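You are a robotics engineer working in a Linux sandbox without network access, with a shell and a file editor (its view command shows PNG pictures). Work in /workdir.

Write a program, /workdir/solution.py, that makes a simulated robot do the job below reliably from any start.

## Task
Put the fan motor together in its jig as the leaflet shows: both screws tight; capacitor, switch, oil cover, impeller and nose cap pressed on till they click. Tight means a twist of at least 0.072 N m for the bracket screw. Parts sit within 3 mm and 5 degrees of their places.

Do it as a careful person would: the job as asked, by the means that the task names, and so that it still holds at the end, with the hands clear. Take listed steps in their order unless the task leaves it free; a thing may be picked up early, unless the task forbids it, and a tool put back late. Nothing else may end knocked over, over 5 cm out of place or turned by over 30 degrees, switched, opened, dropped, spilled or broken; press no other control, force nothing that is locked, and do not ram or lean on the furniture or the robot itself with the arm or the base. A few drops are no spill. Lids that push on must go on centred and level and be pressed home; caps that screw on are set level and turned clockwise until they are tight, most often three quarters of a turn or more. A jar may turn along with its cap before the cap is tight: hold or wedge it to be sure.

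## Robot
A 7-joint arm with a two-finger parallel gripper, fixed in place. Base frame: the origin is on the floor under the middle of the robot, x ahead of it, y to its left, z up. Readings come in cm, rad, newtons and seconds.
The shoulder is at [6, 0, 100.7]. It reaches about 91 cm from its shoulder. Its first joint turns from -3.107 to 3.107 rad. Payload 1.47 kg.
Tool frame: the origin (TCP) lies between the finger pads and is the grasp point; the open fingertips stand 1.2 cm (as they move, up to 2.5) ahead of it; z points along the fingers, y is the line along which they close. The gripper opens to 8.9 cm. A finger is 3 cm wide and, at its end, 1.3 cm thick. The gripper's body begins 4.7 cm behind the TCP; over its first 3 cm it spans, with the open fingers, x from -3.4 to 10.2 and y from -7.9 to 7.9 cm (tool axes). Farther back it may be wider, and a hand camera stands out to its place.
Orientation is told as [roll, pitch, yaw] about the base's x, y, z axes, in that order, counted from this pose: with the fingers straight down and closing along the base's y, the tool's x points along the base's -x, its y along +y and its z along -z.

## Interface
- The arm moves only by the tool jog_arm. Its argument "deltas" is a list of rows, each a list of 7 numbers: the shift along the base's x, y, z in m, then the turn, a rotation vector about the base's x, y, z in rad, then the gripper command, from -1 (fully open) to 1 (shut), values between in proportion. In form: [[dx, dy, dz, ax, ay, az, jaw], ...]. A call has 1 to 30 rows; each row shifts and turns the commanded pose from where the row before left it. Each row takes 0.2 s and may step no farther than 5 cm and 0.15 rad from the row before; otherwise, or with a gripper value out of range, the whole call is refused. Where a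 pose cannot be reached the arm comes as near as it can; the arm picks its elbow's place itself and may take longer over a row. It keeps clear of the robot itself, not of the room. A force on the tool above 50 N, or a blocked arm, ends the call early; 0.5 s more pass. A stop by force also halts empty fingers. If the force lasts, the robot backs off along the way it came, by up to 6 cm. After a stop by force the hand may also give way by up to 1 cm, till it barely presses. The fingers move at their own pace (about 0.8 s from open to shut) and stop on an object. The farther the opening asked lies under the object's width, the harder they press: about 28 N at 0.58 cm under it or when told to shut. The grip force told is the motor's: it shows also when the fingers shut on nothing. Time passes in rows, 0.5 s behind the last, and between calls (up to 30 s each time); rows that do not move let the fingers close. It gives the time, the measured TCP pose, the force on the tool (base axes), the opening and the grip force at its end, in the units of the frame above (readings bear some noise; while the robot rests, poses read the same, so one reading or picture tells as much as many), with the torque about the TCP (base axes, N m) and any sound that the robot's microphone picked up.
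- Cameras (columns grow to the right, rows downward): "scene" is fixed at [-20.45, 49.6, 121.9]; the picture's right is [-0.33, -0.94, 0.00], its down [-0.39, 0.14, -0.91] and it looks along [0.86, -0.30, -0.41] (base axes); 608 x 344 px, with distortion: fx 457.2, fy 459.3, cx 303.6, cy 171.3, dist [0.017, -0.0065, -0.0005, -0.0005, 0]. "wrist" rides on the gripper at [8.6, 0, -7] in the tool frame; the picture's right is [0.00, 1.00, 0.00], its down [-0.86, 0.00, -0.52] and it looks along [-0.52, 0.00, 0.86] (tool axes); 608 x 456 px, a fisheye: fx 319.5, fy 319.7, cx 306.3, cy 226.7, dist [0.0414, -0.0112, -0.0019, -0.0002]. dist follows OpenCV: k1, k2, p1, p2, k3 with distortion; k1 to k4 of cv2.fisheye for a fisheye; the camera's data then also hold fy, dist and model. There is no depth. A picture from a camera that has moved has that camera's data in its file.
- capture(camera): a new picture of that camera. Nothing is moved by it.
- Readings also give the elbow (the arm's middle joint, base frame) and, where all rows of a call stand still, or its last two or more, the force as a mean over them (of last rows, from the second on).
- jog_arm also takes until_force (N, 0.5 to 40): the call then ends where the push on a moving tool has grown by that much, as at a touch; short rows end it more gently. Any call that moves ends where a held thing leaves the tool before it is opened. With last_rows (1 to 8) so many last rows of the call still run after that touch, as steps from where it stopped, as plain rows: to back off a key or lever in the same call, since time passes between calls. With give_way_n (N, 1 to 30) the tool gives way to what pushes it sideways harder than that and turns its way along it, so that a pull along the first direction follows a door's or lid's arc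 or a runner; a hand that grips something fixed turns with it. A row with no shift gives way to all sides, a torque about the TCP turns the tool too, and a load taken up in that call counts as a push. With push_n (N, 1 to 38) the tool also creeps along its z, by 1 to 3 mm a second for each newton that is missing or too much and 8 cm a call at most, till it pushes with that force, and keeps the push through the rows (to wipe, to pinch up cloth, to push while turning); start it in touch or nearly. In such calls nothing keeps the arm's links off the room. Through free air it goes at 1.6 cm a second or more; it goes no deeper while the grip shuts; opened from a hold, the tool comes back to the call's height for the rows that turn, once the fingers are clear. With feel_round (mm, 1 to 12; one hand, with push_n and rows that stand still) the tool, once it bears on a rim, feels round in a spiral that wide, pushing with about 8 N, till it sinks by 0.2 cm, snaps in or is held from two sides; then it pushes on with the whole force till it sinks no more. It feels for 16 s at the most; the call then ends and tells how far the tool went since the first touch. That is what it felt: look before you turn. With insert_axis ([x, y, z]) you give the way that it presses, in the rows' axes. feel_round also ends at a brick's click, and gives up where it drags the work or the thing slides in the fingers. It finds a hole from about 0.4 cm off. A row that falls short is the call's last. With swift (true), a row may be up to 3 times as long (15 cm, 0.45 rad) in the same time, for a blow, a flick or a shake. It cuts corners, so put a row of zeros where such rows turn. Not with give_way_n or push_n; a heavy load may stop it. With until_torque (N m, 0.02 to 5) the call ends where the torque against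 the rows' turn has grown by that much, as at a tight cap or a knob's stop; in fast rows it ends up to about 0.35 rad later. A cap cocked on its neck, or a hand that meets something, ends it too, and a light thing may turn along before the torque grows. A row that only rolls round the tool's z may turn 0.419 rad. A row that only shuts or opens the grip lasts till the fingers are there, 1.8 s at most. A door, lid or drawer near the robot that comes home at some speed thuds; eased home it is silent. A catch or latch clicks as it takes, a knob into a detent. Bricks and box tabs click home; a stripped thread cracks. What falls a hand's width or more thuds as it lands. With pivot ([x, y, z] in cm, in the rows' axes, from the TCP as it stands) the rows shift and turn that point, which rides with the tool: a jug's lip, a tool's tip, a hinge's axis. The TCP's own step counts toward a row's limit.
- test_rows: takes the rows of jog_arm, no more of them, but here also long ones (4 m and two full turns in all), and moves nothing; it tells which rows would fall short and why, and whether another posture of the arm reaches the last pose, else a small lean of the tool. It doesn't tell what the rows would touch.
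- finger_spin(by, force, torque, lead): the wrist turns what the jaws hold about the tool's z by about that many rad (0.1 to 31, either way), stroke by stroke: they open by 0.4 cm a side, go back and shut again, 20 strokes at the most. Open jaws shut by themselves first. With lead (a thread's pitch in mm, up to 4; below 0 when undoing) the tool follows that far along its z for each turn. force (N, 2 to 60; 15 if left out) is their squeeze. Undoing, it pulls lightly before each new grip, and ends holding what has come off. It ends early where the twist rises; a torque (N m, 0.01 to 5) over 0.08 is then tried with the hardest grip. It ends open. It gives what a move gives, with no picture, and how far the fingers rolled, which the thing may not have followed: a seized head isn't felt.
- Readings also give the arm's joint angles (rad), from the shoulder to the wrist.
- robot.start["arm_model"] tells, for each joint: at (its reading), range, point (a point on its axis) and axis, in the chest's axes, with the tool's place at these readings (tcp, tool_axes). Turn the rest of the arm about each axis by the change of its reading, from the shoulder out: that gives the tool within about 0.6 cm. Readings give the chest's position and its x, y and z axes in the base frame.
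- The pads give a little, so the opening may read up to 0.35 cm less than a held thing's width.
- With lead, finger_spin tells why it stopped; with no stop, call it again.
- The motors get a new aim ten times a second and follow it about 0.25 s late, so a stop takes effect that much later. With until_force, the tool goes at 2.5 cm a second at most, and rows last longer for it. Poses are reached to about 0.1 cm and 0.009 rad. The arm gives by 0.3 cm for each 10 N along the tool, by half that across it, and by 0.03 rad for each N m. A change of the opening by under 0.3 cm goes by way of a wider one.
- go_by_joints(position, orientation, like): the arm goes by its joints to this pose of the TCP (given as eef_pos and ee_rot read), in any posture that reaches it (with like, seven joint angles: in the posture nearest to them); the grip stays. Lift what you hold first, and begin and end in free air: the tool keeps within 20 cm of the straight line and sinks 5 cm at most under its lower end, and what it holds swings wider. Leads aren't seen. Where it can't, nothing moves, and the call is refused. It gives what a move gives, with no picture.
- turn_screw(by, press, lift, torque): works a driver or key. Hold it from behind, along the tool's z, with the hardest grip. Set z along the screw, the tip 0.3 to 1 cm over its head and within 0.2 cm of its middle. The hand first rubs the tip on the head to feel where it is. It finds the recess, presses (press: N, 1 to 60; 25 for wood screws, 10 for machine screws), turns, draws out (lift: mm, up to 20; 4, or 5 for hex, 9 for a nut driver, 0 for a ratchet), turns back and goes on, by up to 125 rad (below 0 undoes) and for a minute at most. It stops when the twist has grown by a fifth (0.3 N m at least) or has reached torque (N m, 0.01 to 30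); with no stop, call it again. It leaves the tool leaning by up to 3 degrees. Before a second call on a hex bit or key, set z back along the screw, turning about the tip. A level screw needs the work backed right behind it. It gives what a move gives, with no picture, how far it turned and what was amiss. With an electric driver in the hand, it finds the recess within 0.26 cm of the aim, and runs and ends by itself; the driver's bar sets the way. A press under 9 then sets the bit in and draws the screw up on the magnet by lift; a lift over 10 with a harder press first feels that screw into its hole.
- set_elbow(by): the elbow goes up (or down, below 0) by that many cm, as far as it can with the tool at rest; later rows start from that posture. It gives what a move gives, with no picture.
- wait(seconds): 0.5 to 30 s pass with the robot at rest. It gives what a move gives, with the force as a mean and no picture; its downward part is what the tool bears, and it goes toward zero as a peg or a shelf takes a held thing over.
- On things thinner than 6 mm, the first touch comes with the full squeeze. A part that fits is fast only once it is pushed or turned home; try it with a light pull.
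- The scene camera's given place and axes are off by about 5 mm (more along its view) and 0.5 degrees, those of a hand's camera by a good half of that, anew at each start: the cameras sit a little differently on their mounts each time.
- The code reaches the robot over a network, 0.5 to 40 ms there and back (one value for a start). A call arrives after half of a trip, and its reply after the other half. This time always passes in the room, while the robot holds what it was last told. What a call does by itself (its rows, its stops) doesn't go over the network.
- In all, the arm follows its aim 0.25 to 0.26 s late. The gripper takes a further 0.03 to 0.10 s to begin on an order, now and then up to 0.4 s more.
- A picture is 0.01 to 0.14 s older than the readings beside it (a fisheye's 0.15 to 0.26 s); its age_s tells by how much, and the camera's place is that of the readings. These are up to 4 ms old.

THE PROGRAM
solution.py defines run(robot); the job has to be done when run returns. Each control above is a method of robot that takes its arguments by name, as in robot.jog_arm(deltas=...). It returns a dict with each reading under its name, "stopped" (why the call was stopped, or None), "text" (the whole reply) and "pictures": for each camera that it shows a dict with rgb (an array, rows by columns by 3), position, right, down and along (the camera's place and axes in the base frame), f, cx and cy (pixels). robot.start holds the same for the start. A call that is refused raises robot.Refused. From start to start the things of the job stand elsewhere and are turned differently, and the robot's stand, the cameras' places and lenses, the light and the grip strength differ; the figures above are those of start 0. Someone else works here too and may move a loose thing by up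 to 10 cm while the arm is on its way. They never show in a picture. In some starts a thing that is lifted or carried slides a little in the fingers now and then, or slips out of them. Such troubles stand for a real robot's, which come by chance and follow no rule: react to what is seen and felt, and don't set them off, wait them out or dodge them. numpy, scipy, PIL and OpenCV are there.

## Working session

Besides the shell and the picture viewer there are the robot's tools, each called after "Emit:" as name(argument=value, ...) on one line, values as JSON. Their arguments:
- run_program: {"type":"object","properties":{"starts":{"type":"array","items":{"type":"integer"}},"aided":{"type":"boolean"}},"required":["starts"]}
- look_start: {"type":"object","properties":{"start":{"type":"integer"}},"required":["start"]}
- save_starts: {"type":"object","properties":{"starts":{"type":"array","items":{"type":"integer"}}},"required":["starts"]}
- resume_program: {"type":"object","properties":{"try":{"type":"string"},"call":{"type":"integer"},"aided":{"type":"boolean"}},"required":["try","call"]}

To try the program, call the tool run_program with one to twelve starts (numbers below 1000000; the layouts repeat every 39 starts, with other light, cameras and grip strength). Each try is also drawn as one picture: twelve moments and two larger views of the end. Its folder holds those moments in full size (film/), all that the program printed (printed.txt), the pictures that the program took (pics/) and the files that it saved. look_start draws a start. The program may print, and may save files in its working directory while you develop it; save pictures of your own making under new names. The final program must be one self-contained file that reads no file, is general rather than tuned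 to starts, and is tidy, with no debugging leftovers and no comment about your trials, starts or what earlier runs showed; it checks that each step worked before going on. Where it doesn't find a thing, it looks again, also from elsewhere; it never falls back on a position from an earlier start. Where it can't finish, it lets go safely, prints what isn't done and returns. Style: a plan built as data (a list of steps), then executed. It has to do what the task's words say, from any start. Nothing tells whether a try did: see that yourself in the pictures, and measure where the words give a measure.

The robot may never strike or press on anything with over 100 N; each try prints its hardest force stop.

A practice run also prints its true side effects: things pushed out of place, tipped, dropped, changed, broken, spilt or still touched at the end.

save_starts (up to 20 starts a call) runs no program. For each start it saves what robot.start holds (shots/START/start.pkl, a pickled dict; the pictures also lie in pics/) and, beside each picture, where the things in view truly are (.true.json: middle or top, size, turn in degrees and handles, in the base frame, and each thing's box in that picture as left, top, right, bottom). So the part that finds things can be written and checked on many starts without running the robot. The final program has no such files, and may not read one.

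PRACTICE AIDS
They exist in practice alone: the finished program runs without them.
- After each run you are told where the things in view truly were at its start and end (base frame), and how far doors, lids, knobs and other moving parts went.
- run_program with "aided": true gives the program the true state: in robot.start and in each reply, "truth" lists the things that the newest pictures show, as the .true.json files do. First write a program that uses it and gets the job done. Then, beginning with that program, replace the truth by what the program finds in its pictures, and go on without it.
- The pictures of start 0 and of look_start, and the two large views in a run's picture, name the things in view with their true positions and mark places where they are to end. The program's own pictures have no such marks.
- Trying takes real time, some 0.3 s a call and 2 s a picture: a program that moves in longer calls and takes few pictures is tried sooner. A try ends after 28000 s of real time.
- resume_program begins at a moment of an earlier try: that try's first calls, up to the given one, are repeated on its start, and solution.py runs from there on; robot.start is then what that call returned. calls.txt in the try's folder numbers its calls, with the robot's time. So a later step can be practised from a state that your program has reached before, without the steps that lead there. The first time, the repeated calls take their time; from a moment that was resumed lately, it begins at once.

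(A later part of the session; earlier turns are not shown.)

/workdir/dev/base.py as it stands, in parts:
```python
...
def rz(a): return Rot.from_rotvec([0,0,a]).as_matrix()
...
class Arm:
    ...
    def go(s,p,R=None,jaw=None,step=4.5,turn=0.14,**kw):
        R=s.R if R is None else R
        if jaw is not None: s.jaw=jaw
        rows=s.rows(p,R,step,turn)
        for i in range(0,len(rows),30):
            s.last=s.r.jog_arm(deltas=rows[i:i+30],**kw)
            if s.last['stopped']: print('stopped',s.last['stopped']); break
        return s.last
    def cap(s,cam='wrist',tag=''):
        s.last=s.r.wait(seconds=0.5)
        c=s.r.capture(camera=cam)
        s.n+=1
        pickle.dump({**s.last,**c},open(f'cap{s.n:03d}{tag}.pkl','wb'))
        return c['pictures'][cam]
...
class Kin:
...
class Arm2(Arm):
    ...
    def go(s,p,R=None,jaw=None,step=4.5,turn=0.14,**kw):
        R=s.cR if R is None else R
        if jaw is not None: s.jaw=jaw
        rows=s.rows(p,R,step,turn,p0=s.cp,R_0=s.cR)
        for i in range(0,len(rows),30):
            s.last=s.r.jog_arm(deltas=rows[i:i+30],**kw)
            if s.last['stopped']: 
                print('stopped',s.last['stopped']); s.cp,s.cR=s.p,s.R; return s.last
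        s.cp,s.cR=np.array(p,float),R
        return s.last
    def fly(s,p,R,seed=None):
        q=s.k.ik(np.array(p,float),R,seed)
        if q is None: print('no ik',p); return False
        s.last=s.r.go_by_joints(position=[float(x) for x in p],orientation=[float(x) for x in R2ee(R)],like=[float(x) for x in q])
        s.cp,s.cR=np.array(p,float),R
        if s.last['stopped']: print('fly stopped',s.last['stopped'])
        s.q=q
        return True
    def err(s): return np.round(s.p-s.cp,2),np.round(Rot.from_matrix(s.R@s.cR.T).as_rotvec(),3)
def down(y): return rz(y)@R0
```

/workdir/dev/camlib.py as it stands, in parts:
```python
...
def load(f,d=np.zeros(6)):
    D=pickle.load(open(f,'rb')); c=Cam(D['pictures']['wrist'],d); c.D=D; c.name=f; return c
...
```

View /workdir/tmp/a.png

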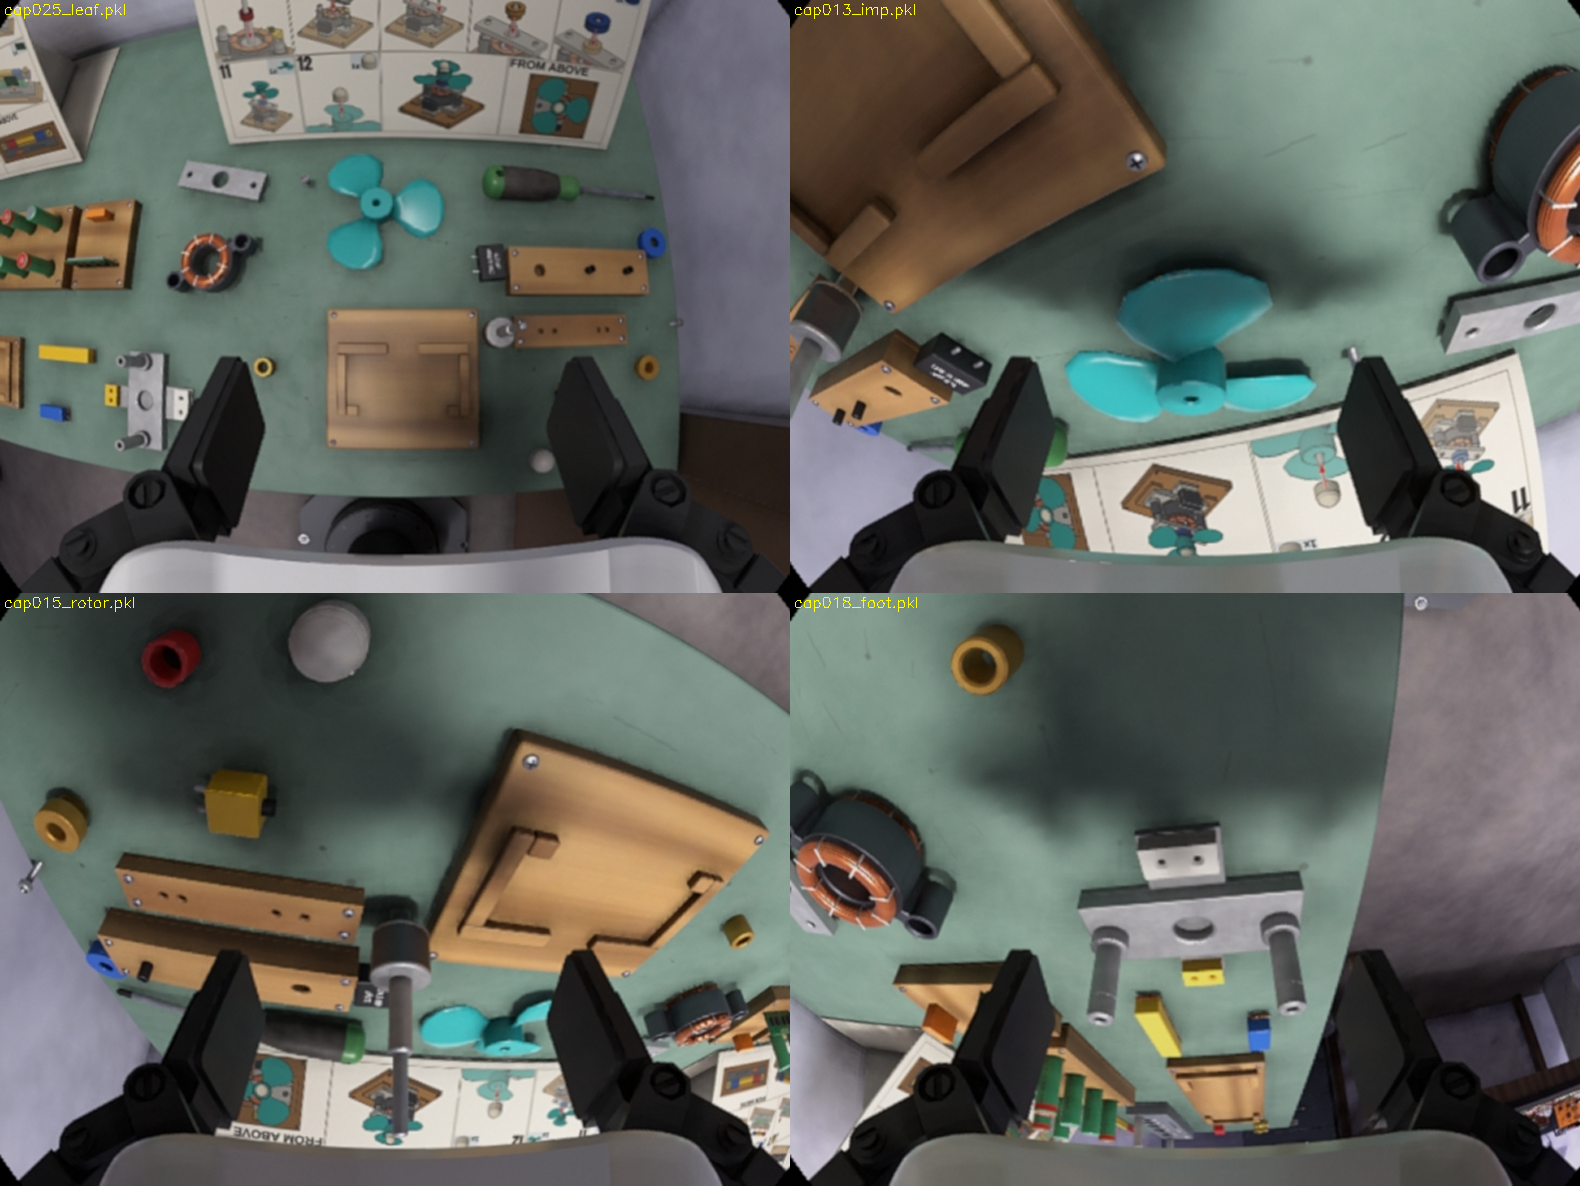

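```bash
cd /workdir; cat > dev/exp.py <<'E'
def tipz(w): return 1.2-4.204+np.sqrt(5.5**2-((w-8.9)/2+3.5465)**2)
def jw(w): return float(np.clip(1-(w+.05)/4.45,-1,1))
Z=np.array([0,0,1.]); JO=np.array([38.14,31.134,75.2]); JY=np.radians(-44.94)
def J(x,y,z): return JO+rz(JY)@[x,y,z]
class X(Arm2):
    def say(s,tag):
        t=s.last['text'].split('\n'); known=('time','eef_pos','ee_rot','wrist_force','ft_torque','gripper_width','finger_force','joint angles','elbow','chest','truth')
        print(tag,'|',np.round(rz(-JY)@(s.p-JO),2),'tip %.2f'%(s.p[2]-tipz(s.last['gripper_width'])-75.2),'w',s.last['gripper_width'],'F',s.last['wrist_force'],'T',s.last['ft_torque'],'|',[x[:260] for x in t if not x.startswith(known)])
    def yawfor(s,p,y,per=np.pi):
        az=np.arctan2(p[1],p[0]-6)
        return az+np.pi+((y-az-np.pi+per/2)%per-per/2)
    def exact(s,p,n=4,tol=.04):
        for i in range(n):
            e=np.array(p)-s.p
            if np.abs(e).max()<tol: break
            s.go(s.cp+e)
    def grip(s,w):
        s.jaw=1. if w is None else jw(w); s.last=s.r.jog_arm(deltas=[[0,0,0,0,0,0,s.jaw]])
    def up(s,z=93): s.go([*s.cp[:2],z],step=3)
    def pick(s,xy,yaw,tip,w,open_=1.2):
        s.fly([*xy,93],down(yaw)); s.grip(w+open_)
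        p=np.array([*xy,tip+tipz(w)]); s.go(p+Z*1.5,step=3); s.exact(p+Z*1.5); s.go(s.cp-Z*1.5,step=.5); s.exact(p,2,.06)
        s.grip(None); s.say('gripped'); s.off=s.p-np.array([*xy,74]); e=s.off.copy(); s.off=s.R.T@s.off
        s.up(); s.say('lifted'); return e
    def over(s,xyz,yaw,h,z=93):
        R=down(yaw); p=np.array(xyz)+R@s.off
        s.fly([*p[:2],z],R); s.go(p+Z*h,step=3); s.exact(p+Z*h); s.goal=p; s.say('over')
    def sink(s,d,f=4,step=.2):
        s.go(s.cp-Z*d,step=step,until_force=f); s.say('sunk %s'%np.round(s.p-s.goal,2))
    def feel(s,r=3,f=12):
        s.last=s.r.jog_arm(deltas=[[0,0,0,0,0,0,s.jaw]]*3,push_n=f,feel_round=r); s.cp,s.cR=s.p,s.R; s.say('felt %s'%np.round(s.p-s.goal,2))
    def push(s,f,n=10):
        s.last=s.r.jog_arm(deltas=[[0,0,0,0,0,0,s.jaw]]*n,push_n=f); s.cp,s.cR=s.p,s.R; s.say('pushed %s'%np.round(s.p-s.goal,2))
    def truth(s,*names,tag=''):
        s.cap(tag=tag); D=pickle.load(open(f'cap{s.n:03d}{tag}.pkl','rb'))
        for t in D.get('truth',[]):
            if any(n in t['name'] for n in names): print('   truth',t['name'],np.round(rz(-JY)@(np.array(t['centre'])-JO),2),round(t['yaw']+45),t['tilt'],np.round(np.array(t['foot_top_z'])-75.2,2))
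E
cat > tmp/run.py <<'E'
def run(robot):
    A=X(robot)
    p=J(0,0,8); A.fly(J(0,0,18),down(A.yawfor(p,JY))); A.go(p); print(A.err())
    for i in range(8): A.go(A.cp-Z*.2); print('down',A.err())
    for i in range(4): A.go(A.cp); print('still',A.err())
    for i in range(6): A.go(A.cp+[.03,0,0]); print('x',A.err())
    for i in range(6): A.go(A.cp-[.03,0,0]); print('-x',A.err())
    for i in range(3): A.go(A.cp+Z*3); print('up',A.err()); A.go(A.cp-Z*3); print('dn',A.err())
    for i in range(3): A.go(A.cp+Z*3,step=.2); print('up slow',A.err()); A.go(A.cp-Z*3,step=.2); print('dn',A.err())
    A.up()
    y=A.yawfor([17.22,47.61],np.radians(43.47)); A.pick([17.22,47.611],y,74.7,4.4,.8)
    A.over(J(0,0,0),y-np.radians(43.47)+JY,1.0); A.truth('foot',tag='foot')
    A.sink(1.5); A.grip(5.2); A.up(); A.truth('foot')
    y=A.yawfor([29.57,40.97],JY); A.pick([29.574,40.973],y,74.9,1.76)
    A.over(J(0,0,.5),y,1.1); A.truth('plain',tag='plain')
    A.sink(1.6); A.grip(3); A.up(); A.truth('plain')
E
cat dev/base.py dev/exp.py tmp/run.py > solution.py
```

```text
(no output)
```

Emit:
run_program(starts=[3], aided=true)

```text
start 3: the program ran to its end; ended at 101 s after 84 calls; force stops 0; side effects: none; picture: runs/009_start3/film.png
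truly, at the start (base frame, cm): motor foot bracket middle [17.2, 47.7, 76.8], turned 44.0 degrees; plain bush middle [29.6, 41.0, 74.8], turned -93.0 degrees; wound stator middle [32.5, 52.1, 75.8], turned -18.0 degrees; rotor middle [47.1, 28.0, 79.3], turned 175.0 degrees; shaft spacer middle [46.1, 13.2, 74.5], turned 61.0 degrees; motor top bracket middle [38.8, 58.9, 74.6], turned 121.0 degrees; flanged bush middle [55.9, 13.9, 74.8], turned 103.0 degrees; run capacitor middle [51.7, 33.0, 74.7], turned 50.0 degrees; bracket screw middle [45.1, 51.7, 75.0], turned 1.0 degrees; speed switch middle [48.4, 18.5, 74.7], turned 45.0 degrees; oil cover middle [66.8, 21.5, 74.6], turned -51.0 degrees; fan impeller middle [48.7, 44.0, 75.1], turned -45.0 degrees; nose cap middle [41.8, 15.9, 75.0], turned 18.0 degrees; green cross screwdriver middle [64.5, 31.6, 75.5], turned -45.0 degrees; leaflet middle [63.8, 53.8, 87.3], turned -46.0 degrees
truly, at the end (base frame, cm): motor foot bracket middle [18.6, 46.4, 76.8], turned 45.0 degrees; plain bush middle [38.1, 31.2, 76.0], turned -92.0 degrees; wound stator middle [32.5, 52.1, 75.8], turned -18.0 degrees; rotor middle [47.1, 28.0, 79.3], turned 175.0 degrees; shaft spacer middle [46.1, 13.2, 74.5], turned 61.0 degrees; motor top bracket middle [38.8, 58.9, 74.6], turned 121.0 degrees; flanged bush middle [55.9, 13.9, 74.8], turned 103.0 degrees; run capacitor middle [51.7, 33.0, 74.7], turned 50.0 degrees; bracket screw middle [45.1, 51.7, 75.0], turned 1.0 degrees; bracket screw middle [62.1, 14.0, 75.0], turned 152.0 degrees; speed switch middle [48.4, 18.5, 74.7], turned 45.0 degrees; oil cover middle [66.8, 21.5, 74.6], turned -51.0 degrees; fan impeller middle [48.7, 44.0, 75.1], turned -45.0 degrees;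 nose cap middle [41.8, 15.9, 75.0], turned 18.0 degrees; green cross screwdriver middle [64.5, 31.6, 75.5], turned -45.0 degrees; leaflet middle [63.8, 53.8, 87.3], turned -46.0 degrees
001,  0.001,  0.003]))
dn (array([-0.13,  0.01,  0.11]), array([-0.002,  0.002,  0.003]))
up (array([-0.14, -0.09,  0.05]), array([-0.001,  0.001,  0.003]))
dn (array([-0.1 ,  0.11,  0.05]), array([-0.004,  0.004,  0.003]))
up slow (array([-0.02,  0.02,  0.04]), array([-0.002,  0.002,  0.003]))
dn (array([-0.01, -0.  ,  0.01]), array([-0.002,  0.002,  0.003]))
up slow (array([ 0.02, -0.05,  0.07]), array([-0.002,  0.002,  0.003]))
dn (array([ 0.02,  0.1 , -0.04]), array([-0.002,  0.002,  0.003]))
up slow (array([-0.01,  0.04,  0.06]), array([-0.002,  0.002,  0.003]))
dn (array([0.04, 0.02, 0.02]), array([-0.002,  0.002,  0.003]))
gripped | [-26.11  -2.89   2.43] tip 0.01 w 0.0 F [0.1, -0.9, 4.6] T [-0.1, 0.04, 0.0] | ['mean force: [0.42, -2.11, 16.31]', "joints allow a turn about the tool's z of: [3.142, -4.363]", 'stopped in row 1: the held thing left the tool; the commanded pose is now the measured one']
stopped stopped in row 3: the held thing left the tool; the commanded pose is now the measured one
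lifted | [-26.21  -2.71   4.57] tip 2.15 w 0.0 F [-0.6, 0.9, -0.4] T [-0.05, 0.01, 0.0] | ["joints allow a turn about the tool's z of: [2.967, -4.363]", 'stopped in row 3: the held thing left the tool; the commanded pose is now the measured one']
over | [ 0.14 -0.38  4.7 ] tip 2.28 w 0.0 F [0.1, 0.1, -0.8] T [-0.01, -0.02, 0.02] | ["joints allow a turn about the tool's z of: [1.571, -4.712]"]
   truth motor foot bracket [-24.61  -3.     1.6 ] 90 0 [-1.2  4.4]
sunk [-0.08  0.04 -0.47] | [ 0.17 -0.39  3.16] tip 0.74 w 0.0 F [0.2, 0.1, 0.4] T [-0.02, 0.0, -0.01] | ["joints allow a turn about the tool's z of: [2.269, -5.411]"]
   truth motor foot bracket [-24.61  -3.     1.6 ] 90 0 [-1.2  4.4]
gripped | [-12.97   0.92   2.19] tip -0.31 w 1.75 F [-0.4, -0.5, -0.3] T [-0.01, -0.02, -0.05] | ['mean force: [0.04, 0.0, -0.03]', "joints allow a turn about the tool's z of: [5.061, -2.443]"]
lifted | [-12.92   0.76  17.64] tip 15.14 w 1.75 F [0.6, 0.4, -0.6] T [-0.03, -0.02, -0.02] | ["joints allow a turn about the tool's z of: [4.363, -1.745]"]
over | [-0.07  0.04  4.99] tip 2.49 w 1.75 F [-0.9, 0.6, 0.1] T [0.0, -0.03, -0.04] | ["joints allow a turn about the tool's z of: [5.411, -1.571]"]
   truth plain bush [-0.07  0.02  2.4 ] -48 0 [1.6 3.2]
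sunk [-0.06  0.08 -0.42] | [-0.05  0.02  3.47] tip 0.97 w 1.75 F [0.2, -0.5, 0.0] T [-0.01, 0.03, -0.01] | ["joints allow a turn about the tool's z of: [5.411, -1.571]"]
   truth plain bush [-0.07  0.02  0.8 ] -47 0 [0.  1.6]
```

```bash
cd /workdir; head -34 runs/009_start3/printed.txt | cut -c1-120; ls runs/009_start3 runs/009_start3/pics; cat runs/009_start3/calls.txt | sed -n 36,62p
```

```text
(array([ 0.03, -0.01,  0.02]), array([-0.004,  0.004,  0.003]))
down (array([ 0.  , -0.11, -0.03]), array([-0.004,  0.004,  0.003]))
down (array([ 0.01, -0.  ,  0.06]), array([-0.002,  0.002,  0.003]))
down (array([ 0.04, -0.  ,  0.06]), array([-0.002,  0.002,  0.003]))
down (array([ 0.03, -0.  ,  0.02]), array([-0.002,  0.002,  0.003]))
down (array([ 0.02, -0.03,  0.03]), array([-0.002,  0.002,  0.003]))
down (array([0.02, 0.02, 0.01]), array([-0.002,  0.002,  0.003]))
down (array([ 0.05, -0.  ,  0.  ]), array([-0.002,  0.002,  0.003]))
down (array([ 0.03, -0.01, -0.03]), array([-0.002,  0.002,  0.003]))
still (array([ 0.03, -0.01, -0.01]), array([-0.002,  0.002,  0.003]))
still (array([ 0.03, -0.01, -0.01]), array([-0.002,  0.002,  0.003]))
still (array([ 0.03, -0.01, -0.01]), array([-0.002,  0.002,  0.003]))
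still (array([ 0.03, -0.01, -0.01]), array([-0.002,  0.002,  0.003]))
x (array([ 0.  , -0.01, -0.01]), array([-0.002,  0.002,  0.003]))
x (array([-0.03, -0.01, -0.01]), array([-0.002,  0.002,  0.003]))
x (array([ 0.07, -0.05,  0.01]), array([-0.002,  0.002,  0.003]))
x (array([ 0.03, -0.05,  0.01]), array([-0.002,  0.002,  0.003]))
x (array([-0.  , -0.05,  0.01]), array([-0.002,  0.002,  0.003]))
x (array([-0.03, -0.04,  0.01]), array([-0.002,  0.002,  0.003]))
-x (array([-0.  ,  0.1 ,  0.03]), array([-0.002,  0.002,  0.003]))
-x (array([0.03, 0.09, 0.04]), array([-0.002,  0.002,  0.003]))
-x (array([-0.06,  0.02,  0.04]), array([-0.002,  0.002,  0.003]))
-x (array([-0.02,  0.03,  0.04]), array([-0.002,  0.002,  0.003]))
-x (array([0.01, 0.02, 0.04]), array([-0.002,  0.002,  0.003]))
-x (array([0.04, 0.02, 0.04]), array([-0.002,  0.002,  0.003]))
up (array([ 0.01,  0.06, -0.05]), array([-0.001,  0.001,  0.003]))
dn (array([0.06, 0.04, 0.03]), array([-0.004,  0.004,  0.003]))
up (array([-0.08,  0.11, -0.03]), array([-0.001,  0.001,  0.003]))
dn (array([-0.13,  0.01,  0.11]), array([-0.002,  0.002,  0.003]))
up (array([-0.14, -0.09,  0.05]), array([-0.001,  0.001,  0.003]))
dn (array([-0.1 ,  0.11,  0.05]), array([-0.004,  0.004,  0.003]))
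up slow (array([-0.02,  0.02,  0.04]), array([-0.002,  0.002,  0.003]))
dn (array([-0.01, -0.  ,  0.01]), array([-0.002,  0.002,  0.003]))
up slow (array([ 0.02, -0.05,  0.07]), array([-0.002,  0.002,  0.003]))
runs/009_start3:
calls.txt
cap001foot.pkl
cap002.pkl
cap003plain.pkl
cap004.pkl
film
film.png
pics
printed.txt
solution.py

runs/009_start3/pics:
000_scene.json
000_scene.png
000_wrist.json
000_wrist.png
069_wrist.json
069_wrist.png
075_wrist.json
075_wrist.png
095_wrist.json
095_wrist.png
101_wrist.json
101_wrist.png
36 42.6 s jog_arm
37 46.1 s jog_arm
38 49.6 s jog_arm
39 51.1 s jog_arm
40 53.1 s go_by_joints
41 54.2 s jog_arm
42 55.8 s jog_arm
43 56.5 s jog_arm
44 57.2 s jog_arm
45 58.4 s jog_arm
46 59.9 s jog_arm
47 60.6 s jog_arm
48 61.6 s jog_arm
49 62.6 s jog_arm
50 64.5 s go_by_joints
51 66.0 s jog_arm
52 66.8 s jog_arm
53 67.5 s jog_arm
54 68.2 s jog_arm
55 69.0 s jog_arm
56 70.0 s wait
57 70.0 s capture
58 72.2 s jog_arm
59 73.5 s jog_arm
60 75.0 s jog_arm
61 76.1 s wait
62 76.1 s capture
```

```bash
cd /workdir; cat > tmp/run.py <<'E'
def run(robot):
    A=X(robot)
    p=J(0,0,8); A.fly(J(0,0,18),down(A.yawfor(p,JY))); A.go(p)
    def pr(t): print(t,A.err()[0],A.last['joint angles'],A.last['ee_rot'],A.last['elbow'])
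    for i in range(10): A.go(A.cp+[.03,0,0]); pr('x')
    for i in range(10): A.go(A.cp-[.03,0,0]); pr('-x')
    for i in range(10): A.go(A.cp-Z*.05); pr('-z')
    A.up(); A.grip(None)
    for yaw,n in ((A.yawfor(J(0,-6,0),JY),'y'),(A.yawfor(J(0,-6,0),JY+np.pi/2),'x')):
        A.fly(J(0,-9.5,12),down(yaw))
        for d in (.15,.4,1.0):
            A.go(J(0,-8.8,2.45-d)); A.go(J(0,-6,2.45-d),step=.1,until_force=2.5); A.say(f'side {n} {d}'); A.go(J(0,-8.8,2.45-d))
        A.go(J(0,-9.5,12))
E
cat dev/base.py dev/exp.py tmp/run.py > solution.py
```

```text
(no output)
```

Emit:
run_program(starts=[3])

```text
start 3: the program ran to its end; ended at 66 s after 56 calls; force stops 0; side effects: none; picture: runs/010_start3/film.png
truly, at the start (base frame, cm): motor foot bracket middle [17.2, 47.7, 76.8], turned 44.0 degrees; plain bush middle [29.6, 41.0, 74.8], turned -93.0 degrees; wound stator middle [32.5, 52.1, 75.8], turned -18.0 degrees; rotor middle [47.1, 28.0, 79.3], turned 175.0 degrees; shaft spacer middle [46.1, 13.2, 74.5], turned 61.0 degrees; motor top bracket middle [38.8, 58.9, 74.6], turned 121.0 degrees; flanged bush middle [55.9, 13.9, 74.8], turned 103.0 degrees; run capacitor middle [51.7, 33.0, 74.7], turned 50.0 degrees; bracket screw middle [45.1, 51.7, 75.0], turned 1.0 degrees; speed switch middle [48.4, 18.5, 74.7], turned 45.0 degrees; oil cover middle [66.8, 21.5, 74.6], turned -51.0 degrees; fan impeller middle [48.7, 44.0, 75.1], turned -45.0 degrees; nose cap middle [41.8, 15.9, 75.0], turned 18.0 degrees; green cross screwdriver middle [64.5, 31.6, 75.5], turned -45.0 degrees; leaflet middle [63.8, 53.8, 87.3], turned -46.0 degrees
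truly, at the end (base frame, cm): motor foot bracket middle [17.2, 47.7, 76.8], turned 44.0 degrees; plain bush middle [29.6, 41.0, 74.8], turned -93.0 degrees; wound stator middle [32.5, 52.1, 75.8], turned -18.0 degrees; rotor middle [47.1, 28.0, 79.3], turned 175.0 degrees; shaft spacer middle [46.1, 13.2, 74.5], turned 61.0 degrees; motor top bracket middle [38.8, 58.9, 74.6], turned 121.0 degrees; flanged bush middle [55.9, 13.9, 74.8], turned 103.0 degrees; run capacitor middle [51.7, 33.0, 74.7], turned 50.0 degrees; bracket screw middle [45.1, 51.7, 75.0], turned 1.0 degrees; bracket screw middle [62.1, 14.0, 75.0], turned 152.0 degrees; speed switch middle [48.4, 18.5, 74.7], turned 45.0 degrees; oil cover middle [66.8, 21.5, 74.6], turned -51.0 degrees; fan impeller middle [48.7, 44.0, 75.1], turned -45.0 degrees; nose cap middle [41.8, 15.9, 75.0], turned 18.0 degrees; green cross screwdriver middle [64.5, 31.6, 75.5], turned -45.0 degrees; protection card middle [22.2, 62.7, 76.3], turned -45.0 degrees
1, -4.712]", "stopped in row 15: the force on the tool changed by as much as was asked; the commanded pose now lies on the row's line, as far along as the tool got"]
stopped stopped in row 15: the force on the tool changed by as much as was asked; the commanded pose now lies on the row's line, as far along as the tool got
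side y 0.4 | [ 0.02 -7.62  2.06] tip -0.36 w 0.0 F [-0.3, 0.2, -0.1] T [-0.02, -0.01, 0.01] | ["joints allow a turn about the tool's z of: [1.571, -4.712]", "stopped in row 15: the force on the tool changed by as much as was asked; the commanded pose now lies on the row's line, as far along as the tool got"]
stopped stopped in row 15: the force on the tool changed by as much as was asked; the commanded pose now lies on the row's line, as far along as the tool got
side y 1.0 | [ 0.05 -7.64  1.38] tip -1.04 w 0.0 F [-1.7, 0.1, -0.9] T [-0.01, -0.03, 0.02] | ["joints allow a turn about the tool's z of: [1.571, -4.712]", "stopped in row 15: the force on the tool changed by as much as was asked; the commanded pose now lies on the row's line, as far along as the tool got"]
stopped stopped in row 11: the force on the tool changed by as much as was asked; the commanded pose now lies on the row's line, as far along as the tool got
side x 0.15 | [-0.06 -7.97  2.28] tip -0.14 w 0.0 F [-0.7, -0.4, 0.4] T [0.03, 0.01, 0.03] | ["joints allow a turn about the tool's z of: [3.142, -2.967]", "stopped in row 11: the force on the tool changed by as much as was asked; the commanded pose now lies on the row's line, as far along as the tool got"]
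stopped stopped in row 11: the force on the tool changed by as much as was asked; the commanded pose now lies on the row's line, as far along as the tool got
side x 0.4 | [ 0.07 -7.99  2.06] tip -0.36 w 0.0 F [-1.3, -1.0, 0.5] T [-0.05, 0.01, 0.0] | ["joints allow a turn about the tool's z of: [3.142, -2.967]", "stopped in row 11: the force on the tool changed by as much as was asked; the commanded pose now lies on the row's line, as far along as the tool got"]
stopped stopped in row 11: the force on the tool changed by as much as was asked; the commanded pose now lies on the row's line, as far along as the tool got
side x 1.0 | [-0.02 -7.98  1.39] tip -1.03 w 0.0 F [0.1, -0.3, 0.1] T [0.0, 0.02, -0.02] | ["joints allow a turn about the tool's z of: [3.142, -3.142]", "stopped in row 11: the force on the tool changed by as much as was asked; the commanded pose now lies on the row's line, as far along as the tool got"]
```

```bash
cd /workdir; cut -c1-150 runs/010_start3/printed.txt | head -30
```

```text
x [ 0.02 -0.13  0.03] [0.597, 0.134, 0.169, 2.307, -0.03, 0.703, 1.567] [0.0, -0.004, 2.363] [13.16, 5.87, 128.99]
x [ 0.05 -0.01  0.05] [0.599, 0.138, 0.169, 2.302, -0.03, 0.703, 1.569] [0.0, -0.004, 2.363] [12.84, 6.11, 128.9]
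x [-0.   -0.03  0.04] [0.599, 0.138, 0.169, 2.304, -0.03, 0.703, 1.567] [0.0, -0.004, 2.363] [12.84, 6.11, 128.9]
x [-0.02 -0.03  0.04] [0.599, 0.138, 0.169, 2.304, -0.03, 0.703, 1.567] [0.0, -0.004, 2.363] [12.84, 6.11, 128.9]
x [ 0.05 -0.04  0.04] [0.597, 0.138, 0.168, 2.302, -0.03, 0.705, 1.566] [0.0, -0.004, 2.361] [13.29, 5.77, 129.0]
x [0.04 0.06 0.04] [0.599, 0.141, 0.169, 2.299, -0.031, 0.705, 1.567] [0.0, -0.004, 2.363] [13.29, 5.77, 129.0]
x [0.01 0.05 0.03] [0.599, 0.141, 0.169, 2.299, -0.031, 0.705, 1.567] [0.0, -0.004, 2.363] [13.29, 5.77, 129.0]
x [-0.02  0.05  0.03] [0.599, 0.141, 0.168, 2.299, -0.031, 0.705, 1.567] [0.0, -0.004, 2.363] [13.29, 5.77, 129.0]
x [-0.05  0.05  0.03] [0.599, 0.141, 0.169, 2.299, -0.031, 0.705, 1.567] [0.0, -0.004, 2.363] [13.29, 5.77, 129.0]
x [0.04 0.02 0.03] [0.597, 0.143, 0.168, 2.297, -0.031, 0.705, 1.566] [0.0, -0.004, 2.363] [13.17, 5.71, 128.83]
-x [-0.05  0.05  0.02] [0.599, 0.141, 0.169, 2.299, -0.031, 0.705, 1.567] [0.0, -0.004, 2.363] [13.25, 5.86, 128.91]
-x [-0.01  0.04  0.03] [0.597, 0.141, 0.168, 2.299, -0.031, 0.705, 1.567] [0.0, -0.004, 2.363] [13.25, 5.86, 128.91]
-x [0.02 0.04 0.02] [0.597, 0.141, 0.168, 2.299, -0.031, 0.705, 1.567] [0.0, -0.004, 2.363] [13.21, 5.76, 128.89]
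-x [ 0.03 -0.1   0.04] [0.597, 0.138, 0.168, 2.302, -0.03, 0.703, 1.566] [0.0, -0.004, 2.363] [12.94, 5.6, 129.03]
-x [ 0.07 -0.09  0.05] [0.597, 0.138, 0.168, 2.3, -0.031, 0.705, 1.566] [0.0, -0.004, 2.363] [12.94, 5.6, 129.03]
-x [-0.01 -0.02  0.03] [0.599, 0.138, 0.169, 2.304, -0.03, 0.703, 1.567] [0.0, -0.004, 2.363] [12.94, 5.6, 129.03]
-x [ 0.03 -0.03  0.04] [0.599, 0.138, 0.169, 2.302, -0.03, 0.703, 1.567] [0.0, -0.004, 2.363] [12.94, 5.6, 129.03]
-x [-0.06  0.01  0.02] [0.599, 0.136, 0.169, 2.306, -0.03, 0.703, 1.569] [0.0, -0.004, 2.363] [13.18, 6.02, 129.12]
-x [0.01 0.09 0.04] [0.6, 0.138, 0.171, 2.3, -0.031, 0.705, 1.571] [0.0, -0.004, 2.363] [12.95, 5.95, 129.04]
-x [0.   0.01 0.03] [0.599, 0.136, 0.169, 2.306, -0.03, 0.703, 1.569] [0.0, -0.004, 2.361] [12.86, 5.95, 129.15]
-z [-0.09  0.05 -0.02] [0.6, 0.136, 0.171, 2.307, -0.031, 0.7, 1.573] [0.0, -0.004, 2.361] [12.86, 5.95, 129.15]
-z [0.01 0.02 0.03] [0.599, 0.138, 0.169, 2.306, -0.031, 0.7, 1.571] [0.0, -0.004, 2.361] [13.18, 5.62, 128.88]
-z [-0.01  0.03  0.08] [0.599, 0.138, 0.169, 2.306, -0.031, 0.7, 1.571] [0.0, -0.004, 2.363] [13.18, 5.62, 128.88]
-z [-0.02  0.03 -0.03] [0.599, 0.141, 0.169, 2.306, -0.031, 0.698, 1.571] [0.0, -0.004, 2.363] [13.44, 6.32, 128.77]
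-z [ 0.    0.03 -0.04] [0.599, 0.145, 0.169, 2.306, -0.033, 0.695, 1.571] [0.0, -0.004, 2.363] [13.29, 6.02, 129.13]
-z [-0.01  0.02  0.01] [0.599, 0.143, 0.169, 2.306, -0.033, 0.695, 1.571] [0.0, -0.004, 2.363] [13.29, 6.02, 129.13]
-z [0.   0.03 0.07] [0.599, 0.143, 0.169, 2.306, -0.033, 0.695, 1.571] [0.0, -0.004, 2.363] [13.29, 6.02, 129.13]
-z [ 0.04  0.03 -0.01] [0.6, 0.147, 0.169, 2.307, -0.033, 0.691, 1.573] [0.0, -0.004, 2.363] [13.28, 6.01, 128.82]
-z [-0.04 -0.1   0.06] [0.599, 0.143, 0.169, 2.311, -0.033, 0.689, 1.571] [0.0, -0.004, 2.363] [12.98, 6.13, 129.06]
-z [ 0.01  0.01 -0.01] [0.6, 0.148, 0.169, 2.307, -0.033, 0.688, 1.573] [0.0, -0.004, 2.363] [13.41, 5.96, 128.73]
```

```bash
cd /workdir
python3 - <<'E'
s=open('/workdir/dev/exp.py').read()
s=s.replace("class X(Arm2):\n","""class X(Arm2):
    def __init__(s,robot):
        Arm.__init__(s,robot); s.k=Kin(pickle.load(open('/workdir/shots/3/start.pkl','rb'))); s.cp=s.p; s.cR=s.R
""").replace("'truth')","'truth','joints allow')").replace("x[:260]","x.replace('the commanded pose','tcp')[:200]")
open('/workdir/dev/exp.py','w').write(s)
s=open('/workdir/dev/base.py').read()
s=s.replace("print('stopped',s.last['stopped']); s.cp","s.cp")
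open('/workdir/dev/base.py','w').write(s)
E
cat > tmp/run.py <<'E'
def run(robot):
    A=X(robot); fy=np.radians(43.47)
    post=np.array([17.22,47.611])+rz(fy)[:2,0]*-4
    y=A.yawfor(post,fy+np.pi/2); A.pick(post,y,76.6,1.2)
    A.over(J(-4,0,0),y-fy+JY,1.0); A.truth('foot',tag='foot')
    A.sink(1.5); A.grip(2.5); A.up(); A.truth('foot')
    y=A.yawfor([29.57,40.97],JY); A.pick([29.574,40.973],y,75.0,1.76)
    A.over(J(0,0,.5),y,1.1); A.truth('plain',tag='plain')
    A.sink(1.6); A.truth('plain'); A.feel(); A.grip(3); A.up(); A.truth('plain')
    sy=np.radians(-17.68); y=A.yawfor([32.45,52.14],sy); A.pick([32.452,52.143],y,76.3,5.6)
    A.over(J(0,0,1.5),A.yawfor(JO,JY),4.5); A.truth('stator',tag='stator')
    A.sink(5); A.truth('stator'); A.feel(); A.grip(6.6); A.up(); A.truth('stator')
    y=A.yawfor([47.06,28.02],JY); A.pick([47.062,28.019],y,79.3,1.0)
    A.over(J(0,0,.5),A.yawfor(JO,JY),5); A.truth('rotor',tag='rotor')
    A.sink(5.5); A.truth('rotor'); A.feel(); A.grip(2); A.up(); A.truth('rotor')
    y=A.yawfor([46.06,13.19],JY); A.pick([46.058,13.193],y,74.3,1.6)
    A.over(J(0,0,5.2),A.yawfor(JO,JY),6.5); A.truth('spacer',tag='spacer')
    A.sink(6.5); A.truth('spacer'); A.grip(2.6); A.up(); A.truth('spacer')
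    ty=np.radians(121.44); y=A.yawfor([38.8,58.9],ty); A.pick([38.792,58.912],y,74.55,3.0)
    A.over(J(0,0,5.05),A.yawfor(JO,JY),6.5); A.truth('top',tag='top')
    A.sink(7); A.truth('top'); A.feel(); A.grip(4); A.up(); A.truth('top','spacer')
    y=A.yawfor([45,51.7],JY); A.pick([45.024,51.709],y,75.66,.86)
    A.over(J(-4,0,4.72),A.yawfor(JO,JY),2); A.truth('bracket screw',tag='screw')
    A.sink(2); A.truth('bracket screw')
E
cat dev/base.py dev/exp.py tmp/run.py > solution.py
```

```text
(no output)
```

Emit:
run_program(starts=[3], aided=true)

```text
start 3: the program ran to its end; ended at 261 s after 168 calls; force stops 0; side effects: fan screw0 is still touched; picture: runs/011_start3/film.png
truly, at the start (base frame, cm): motor foot bracket middle [17.2, 47.7, 76.8], turned 44.0 degrees; plain bush middle [29.6, 41.0, 74.8], turned -93.0 degrees; wound stator middle [32.5, 52.1, 75.8], turned -18.0 degrees; rotor middle [47.1, 28.0, 79.3], turned 175.0 degrees; shaft spacer middle [46.1, 13.2, 74.5], turned 61.0 degrees; motor top bracket middle [38.8, 58.9, 74.6], turned 121.0 degrees; flanged bush middle [55.9, 13.9, 74.8], turned 103.0 degrees; run capacitor middle [51.7, 33.0, 74.7], turned 50.0 degrees; bracket screw middle [45.1, 51.7, 75.0], turned 1.0 degrees; speed switch middle [48.4, 18.5, 74.7], turned 45.0 degrees; oil cover middle [66.8, 21.5, 74.6], turned -51.0 degrees; fan impeller middle [48.7, 44.0, 75.1], turned -45.0 degrees; nose cap middle [41.8, 15.9, 75.0], turned 18.0 degrees; green cross screwdriver middle [64.5, 31.6, 75.5], turned -45.0 degrees; leaflet middle [63.8, 53.8, 87.3], turned -46.0 degrees
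truly, at the end (base frame, cm): motor foot bracket middle [38.2, 31.2, 78.0], turned -45.0 degrees; plain bush middle [25.7, 48.5, 74.8], turned -86.0 degrees; wound stator middle [38.1, 31.1, 78.3], turned -45.0 degrees; rotor middle [38.1, 31.0, 80.9], turned 172.0 degrees; shaft spacer middle [38.0, 31.0, 80.0], turned 62.0 degrees; motor top bracket middle [38.0, 31.2, 80.9], turned -44.0 degrees; flanged bush middle [55.9, 13.9, 74.8], turned 103.0 degrees; run capacitor middle [51.7, 33.0, 74.7], turned 50.0 degrees; bracket screw middle [35.3, 34.0, 81.5], turned -177.0 degrees; speed switch middle [48.4, 18.5, 74.7], turned 45.0 degrees; fan impeller middle [48.7, 44.0, 75.1], turned -45.0 degrees; nose cap middle [41.8, 15.9, 75.0], turned 18.0 degrees; green cross screwdriver middle [64.5, 31.6, 75.5], turned -45.0 degrees; protection card middle [22.2, 62.7, 76.3], turned -45.0 degrees; leaflet middle [63.8, 53.8, 87.3], turned -46.0 degrees; blade fuse middle [26.0, 66.6, 76.1], turned -45.0 degrees
 -0.22  8.13] tip 5.65 w 0.99 F [3.3, -0.1, 5.9] T [0.02, -0.17, 0.03] | ['mean force: [-0.08, -0.37, 6.61]', 'the tool went since the first touch: [-0.09, -0.2, -0.1]']
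   truth rotor [ 0.14 -0.05  5.7 ] 217 0 [ 0.4 11. ]
gripped | [18.26 -7.03  1.69] tip -0.80 w 1.53 F [-0.7, 0.1, 1.8] T [0.0, -0.02, -0.01] | ['mean force: [-0.09, 0.21, 0.99]']
lifted | [18.08 -7.25 17.82] tip 15.33 w 1.53 F [0.7, -0.2, -0.3] T [0.01, -0.01, -0.03] | []
over | [-1.000e-02  7.000e-02  1.463e+01] tip 12.14 w 1.53 F [0.4, -0.9, 0.0] T [0.02, 0.06, 0.02] | []
   truth shaft spacer [ 0.14  0.09 12.3 ] 106 0 [11.7 12.8]
sunk [ 0.04  0.   -0.1 ] | [0.01 0.1  7.99] tip 5.50 w 1.53 F [0.4, -0.3, 1.2] T [0.01, 0.0, 0.0] | []
   truth shaft spacer [0.14 0.09 5.6 ] 106 0 [5.1 6.2]
   truth shaft spacer [ 0.07 -0.12  4.8 ] 106 0 [4.3 5.3]
gripped | [-19.17  20.14   1.85] tip -0.61 w 3.0 F [-0.6, 0.5, 0.3] T [0.03, 0.0, 0.0] | ['mean force: [0.15, -0.21, 0.19]']
lifted | [-19.18  20.04  17.57] tip 15.11 w 3.0 F [-0.7, 0.3, 0.0] T [0.01, 0.03, 0.01] | []
over | [-0.03  0.02 14.6 ] tip 12.14 w 3.0 F [0.9, 0.0, -0.2] T [0.01, 0.0, -0.01] | []
   truth motor top bracket [-0.07  0.02 12.2 ] 0 0 [11.5 12.9]
sunk [0.02 0.   0.33] | [0.02 0.01 8.43] tip 5.97 w 3.0 F [0.8, -1.2, -0.8] T [-0.06, -0.05, -0.02] | ["stopped in row 3: the force on the tool changed by as much as was asked; tcp now lies on the row's line, as far along as the tool got"]
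   truth motor top bracket [-0.07  0.02  6.  ] 0 0 [5.4 6.7]
felt [-0.05  0.08  0.01] | [-0.09  0.02  8.11] tip 5.65 w 3.0 F [0.2, -3.1, 8.6] T [-0.04, 0.1, -0.19] | ['mean force: [0.28, -0.89, 7.04]', 'the tool went since the first touch: [-0.12, -0.01, -0.01]']
   truth shaft spacer [-0.   -0.05  4.8 ] 107 0 [4.3 5.3]
   truth motor top bracket [-0.07  0.02  5.7 ] 1 0 [5.1 6.4]
gripped | [-9.67 19.45  2.96] tip 0.48 w 0.89 F [-0.1, 0.6, 0.5] T [0.03, 0.04, 0.02] | ['mean force: [0.12, -0.3, -0.17]']
lifted | [-9.66 19.48 17.79] tip 15.31 w 0.89 F [0.4, 0.2, 0.2] T [-0.02, -0.03, 0.0] | []
over | [-4.030e+00 -1.000e-02  1.089e+01] tip 8.41 w 0.89 F [0.4, -0.5, -0.1] T [-0.01, -0.02, 0.0] | []
   truth bracket screw [-4.11 -0.05  7.8 ] -133 1 [6.8 8.8]
sunk [-0.   -0.01  0.53] | [-3.99 -0.02  9.41] tip 6.93 w 0.89 F [0.2, 0.1, 0.5] T [-0.01, -0.02, -0.02] | ["stopped in row 9: the force on the tool changed by as much as was asked; tcp now lies on the row's line, as far along as the tool got"]
   truth bracket screw [-4.03  0.02  6.3 ] -132 0 [5.3 7.3]
```

```bash
cd /workdir; cut -c1-330 runs/011_start3/printed.txt | grep -v "^lifted" | sed 's/stopped in row/row/; s/the force on the tool changed by as much as was asked; tcp now lies on the row.s line, as far along as the tool got/TOUCH/' | head -62
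```

```text
gripped | [-26.56  -7.17   3.85] tip 1.36 w 1.19 F [-0.6, 1.0, 0.6] T [-0.01, -0.05, -0.03] | ['mean force: [-0.02, -0.1, 0.32]']
over | [-4.08 -0.03  6.05] tip 3.56 w 1.19 F [-0.1, -0.8, -1.5] T [0.03, 0.05, -0.03] | []
   truth motor foot bracket [-0.07  0.02  3.8 ] 0 0 [1.  6.6]
sunk [0.09 0.07 0.61] | [-4.06  0.12  5.66] tip 3.17 w 1.19 F [0.0, 0.3, 0.0] T [0.06, 0.05, 0.01] | ["row 4: TOUCH"]
   truth motor foot bracket [-0.    0.23  2.8 ] 0 0 [0.  5.6]
gripped | [-12.99   0.99   2.25] tip -0.17 w 0.0 F [-0.2, -0.1, -0.3] T [0.0, 0.02, -0.01] | ['mean force: [-0.2, 0.05, 0.22]']
over | [0.04 0.07 5.09] tip 2.67 w 0.0 F [0.4, 0.1, -0.2] T [-0.05, 0.02, -0.04] | []
   truth plain bush [-21.07   3.51  -0.4 ] -41 0 [-1.2  0.4]
sunk [ 0.03 -0.07 -0.32] | [0.08 0.05 3.63] tip 1.21 w 0.0 F [-0.1, -0.7, 0.6] T [0.0, -0.01, 0.01] | ["row 8: TOUCH"]
   truth plain bush [-21.07   3.51  -0.4 ] -41 0 [-1.2  0.4]
felt [ 0.03 -0.06 -0.32] | [0.07 0.05 3.63] tip 1.21 w 0.0 F [0.0, -1.8, 8.2] T [-0.09, 0.04, 0.06] | ['mean force: [-0.85, -1.67, 7.97]', 'the tool went since the first touch: [0.0, 0.0, 0.0]']
   truth plain bush [-21.07   3.51  -0.4 ] -41 0 [-1.2  0.4]
gripped | [-18.9   10.84   3.31] tip 1.16 w 5.65 F [0.4, -0.6, 0.4] T [0.09, 0.02, -0.03] | ['mean force: [-0.06, 0.11, 0.15]']
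over | [-0.09  0.   10.48] tip 8.33 w 5.65 F [-1.1, 0.6, -3.8] T [0.0, 0.02, 0.0] | []
   truth wound stator [-0.07  0.02  7.8 ] 0 0 [6.  9.6]
sunk [-0.03 -0.   -0.21] | [-0.07 -0.02  5.8 ] tip 3.65 w 5.65 F [0.4, -0.1, -1.8] T [-0.01, 0.0, 0.02] | ["row 25: TOUCH"]
   truth wound stator [-0.   -0.05  3.1 ] 0 0 [1.3 4.9]
felt [ 0.01 -0.23 -0.27] | [ 0.12 -0.15  5.74] tip 3.59 w 5.65 F [1.0, 1.2, -1.9] T [0.03, -0.05, 0.02] | ['mean force: [0.18, 0.29, 4.66]', 'the tool went since the first touch: [0.02, -0.23, -0.08]', 'row 3: it sank and bears again, or is held from two sides; tcp is now the measured one']
   truth wound stator [ 0.21 -0.12  3.1 ] 0 0 [1.3 4.9]
gripped | [8.51 4.06 6.63] tip 4.15 w 0.99 F [0.4, -1.1, -0.8] T [0.01, 0.0, 0.04] | ['mean force: [-0.14, -0.46, 0.0]']
over | [-0.03 -0.05 13.31] tip 10.83 w 0.99 F [0.0, 1.0, -1.0] T [0.02, 0.03, -0.01] | []
   truth rotor [-0.   -0.05 10.8 ] 220 0 [ 5.5 16.1]
sunk [-0.05  0.   -0.08] | [-0.05 -0.07  8.25] tip 5.77 w 0.99 F [-0.1, -1.0, -0.5] T [-0.01, 0.0, 0.0] | ["row 27: TOUCH"]
   truth rotor [-0.   -0.05  5.7 ] 220 0 [ 0.4 11. ]
felt [-0.11 -0.16 -0.2 ] | [ 0.02 -0.22  8.13] tip 5.65 w 0.99 F [3.3, -0.1, 5.9] T [0.02, -0.17, 0.03] | ['mean force: [-0.08, -0.37, 6.61]', 'the tool went since the first touch: [-0.09, -0.2, -0.1]']
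   truth rotor [ 0.14 -0.05  5.7 ] 217 0 [ 0.4 11. ]
gripped | [18.26 -7.03  1.69] tip -0.80 w 1.53 F [-0.7, 0.1, 1.8] T [0.0, -0.02, -0.01] | ['mean force: [-0.09, 0.21, 0.99]']
over | [-1.000e-02  7.000e-02  1.463e+01] tip 12.14 w 1.53 F [0.4, -0.9, 0.0] T [0.02, 0.06, 0.02] | []
   truth shaft spacer [ 0.14  0.09 12.3 ] 106 0 [11.7 12.8]
sunk [ 0.04  0.   -0.1 ] | [0.01 0.1  7.99] tip 5.50 w 1.53 F [0.4, -0.3, 1.2] T [0.01, 0.0, 0.0] | []
   truth shaft spacer [0.14 0.09 5.6 ] 106 0 [5.1 6.2]
   truth shaft spacer [ 0.07 -0.12  4.8 ] 106 0 [4.3 5.3]
gripped | [-19.17  20.14   1.85] tip -0.61 w 3.0 F [-0.6, 0.5, 0.3] T [0.03, 0.0, 0.0] | ['mean force: [0.15, -0.21, 0.19]']
over | [-0.03  0.02 14.6 ] tip 12.14 w 3.0 F [0.9, 0.0, -0.2] T [0.01, 0.0, -0.01] | []
   truth motor top bracket [-0.07  0.02 12.2 ] 0 0 [11.5 12.9]
sunk [0.02 0.   0.33] | [0.02 0.01 8.43] tip 5.97 w 3.0 F [0.8, -1.2, -0.8] T [-0.06, -0.05, -0.02] | ["row 3: TOUCH"]
   truth motor top bracket [-0.07  0.02  6.  ] 0 0 [5.4 6.7]
felt [-0.05  0.08  0.01] | [-0.09  0.02  8.11] tip 5.65 w 3.0 F [0.2, -3.1, 8.6] T [-0.04, 0.1, -0.19] | ['mean force: [0.28, -0.89, 7.04]', 'the tool went since the first touch: [-0.12, -0.01, -0.01]']
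   truth shaft spacer [-0.   -0.05  4.8 ] 107 0 [4.3 5.3]
   truth motor top bracket [-0.07  0.02  5.7 ] 1 0 [5.1 6.4]
gripped | [-9.67 19.45  2.96] tip 0.48 w 0.89 F [-0.1, 0.6, 0.5] T [0.03, 0.04, 0.02] | ['mean force: [0.12, -0.3, -0.17]']
over | [-4.030e+00 -1.000e-02  1.089e+01] tip 8.41 w 0.89 F [0.4, -0.5, -0.1] T [-0.01, -0.02, 0.0] | []
   truth bracket screw [-4.11 -0.05  7.8 ] -133 1 [6.8 8.8]
sunk [-0.   -0.01  0.53] | [-3.99 -0.02  9.41] tip 6.93 w 0.89 F [0.2, 0.1, 0.5] T [-0.01, -0.02, -0.02] | ["row 9: TOUCH"]
   truth bracket screw [-4.03  0.02  6.3 ] -132 0 [5.3 7.3]
```

```bash
cd /workdir; python3 - <<'E'
s=open('/workdir/dev/exp.py').read()
s=s.replace("x.replace('the commanded pose','tcp')[:200]","x.split('; the commanded pose')[0].replace('the force on the tool changed by as much as was asked','TOUCH')[:300]").replace("def tipz","np.set_printoptions(suppress=True)\ndef tipz",1)
open('/workdir/dev/exp.py','w').write(s)
E
cat > tmp/run.py <<'E'
def run(robot):
    A=X(robot); A.jaw=1.; A.last=robot.jog_arm(deltas=[[0,0,0,0,0,0,1]]); A.cp=A.p; A.cR=A.R
    for i in range(3):
        A.last=robot.finger_spin(by=12,force=15,torque=0.1,lead=1.0); A.say('spin'); print({k:v for k,v in A.last.items() if k not in('truth','text','joint angles','elbow','chest position','chest axes','eef_pos','ee_rot')}); A.truth('bracket screw',tag='spin')
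E
cat dev/base.py dev/exp.py tmp/run.py > solution.py; tail -3 runs/011_start3/calls.txt
```

```text
166 260.1 s jog_arm
167 261.1 s wait
168 261.1 s capture
```

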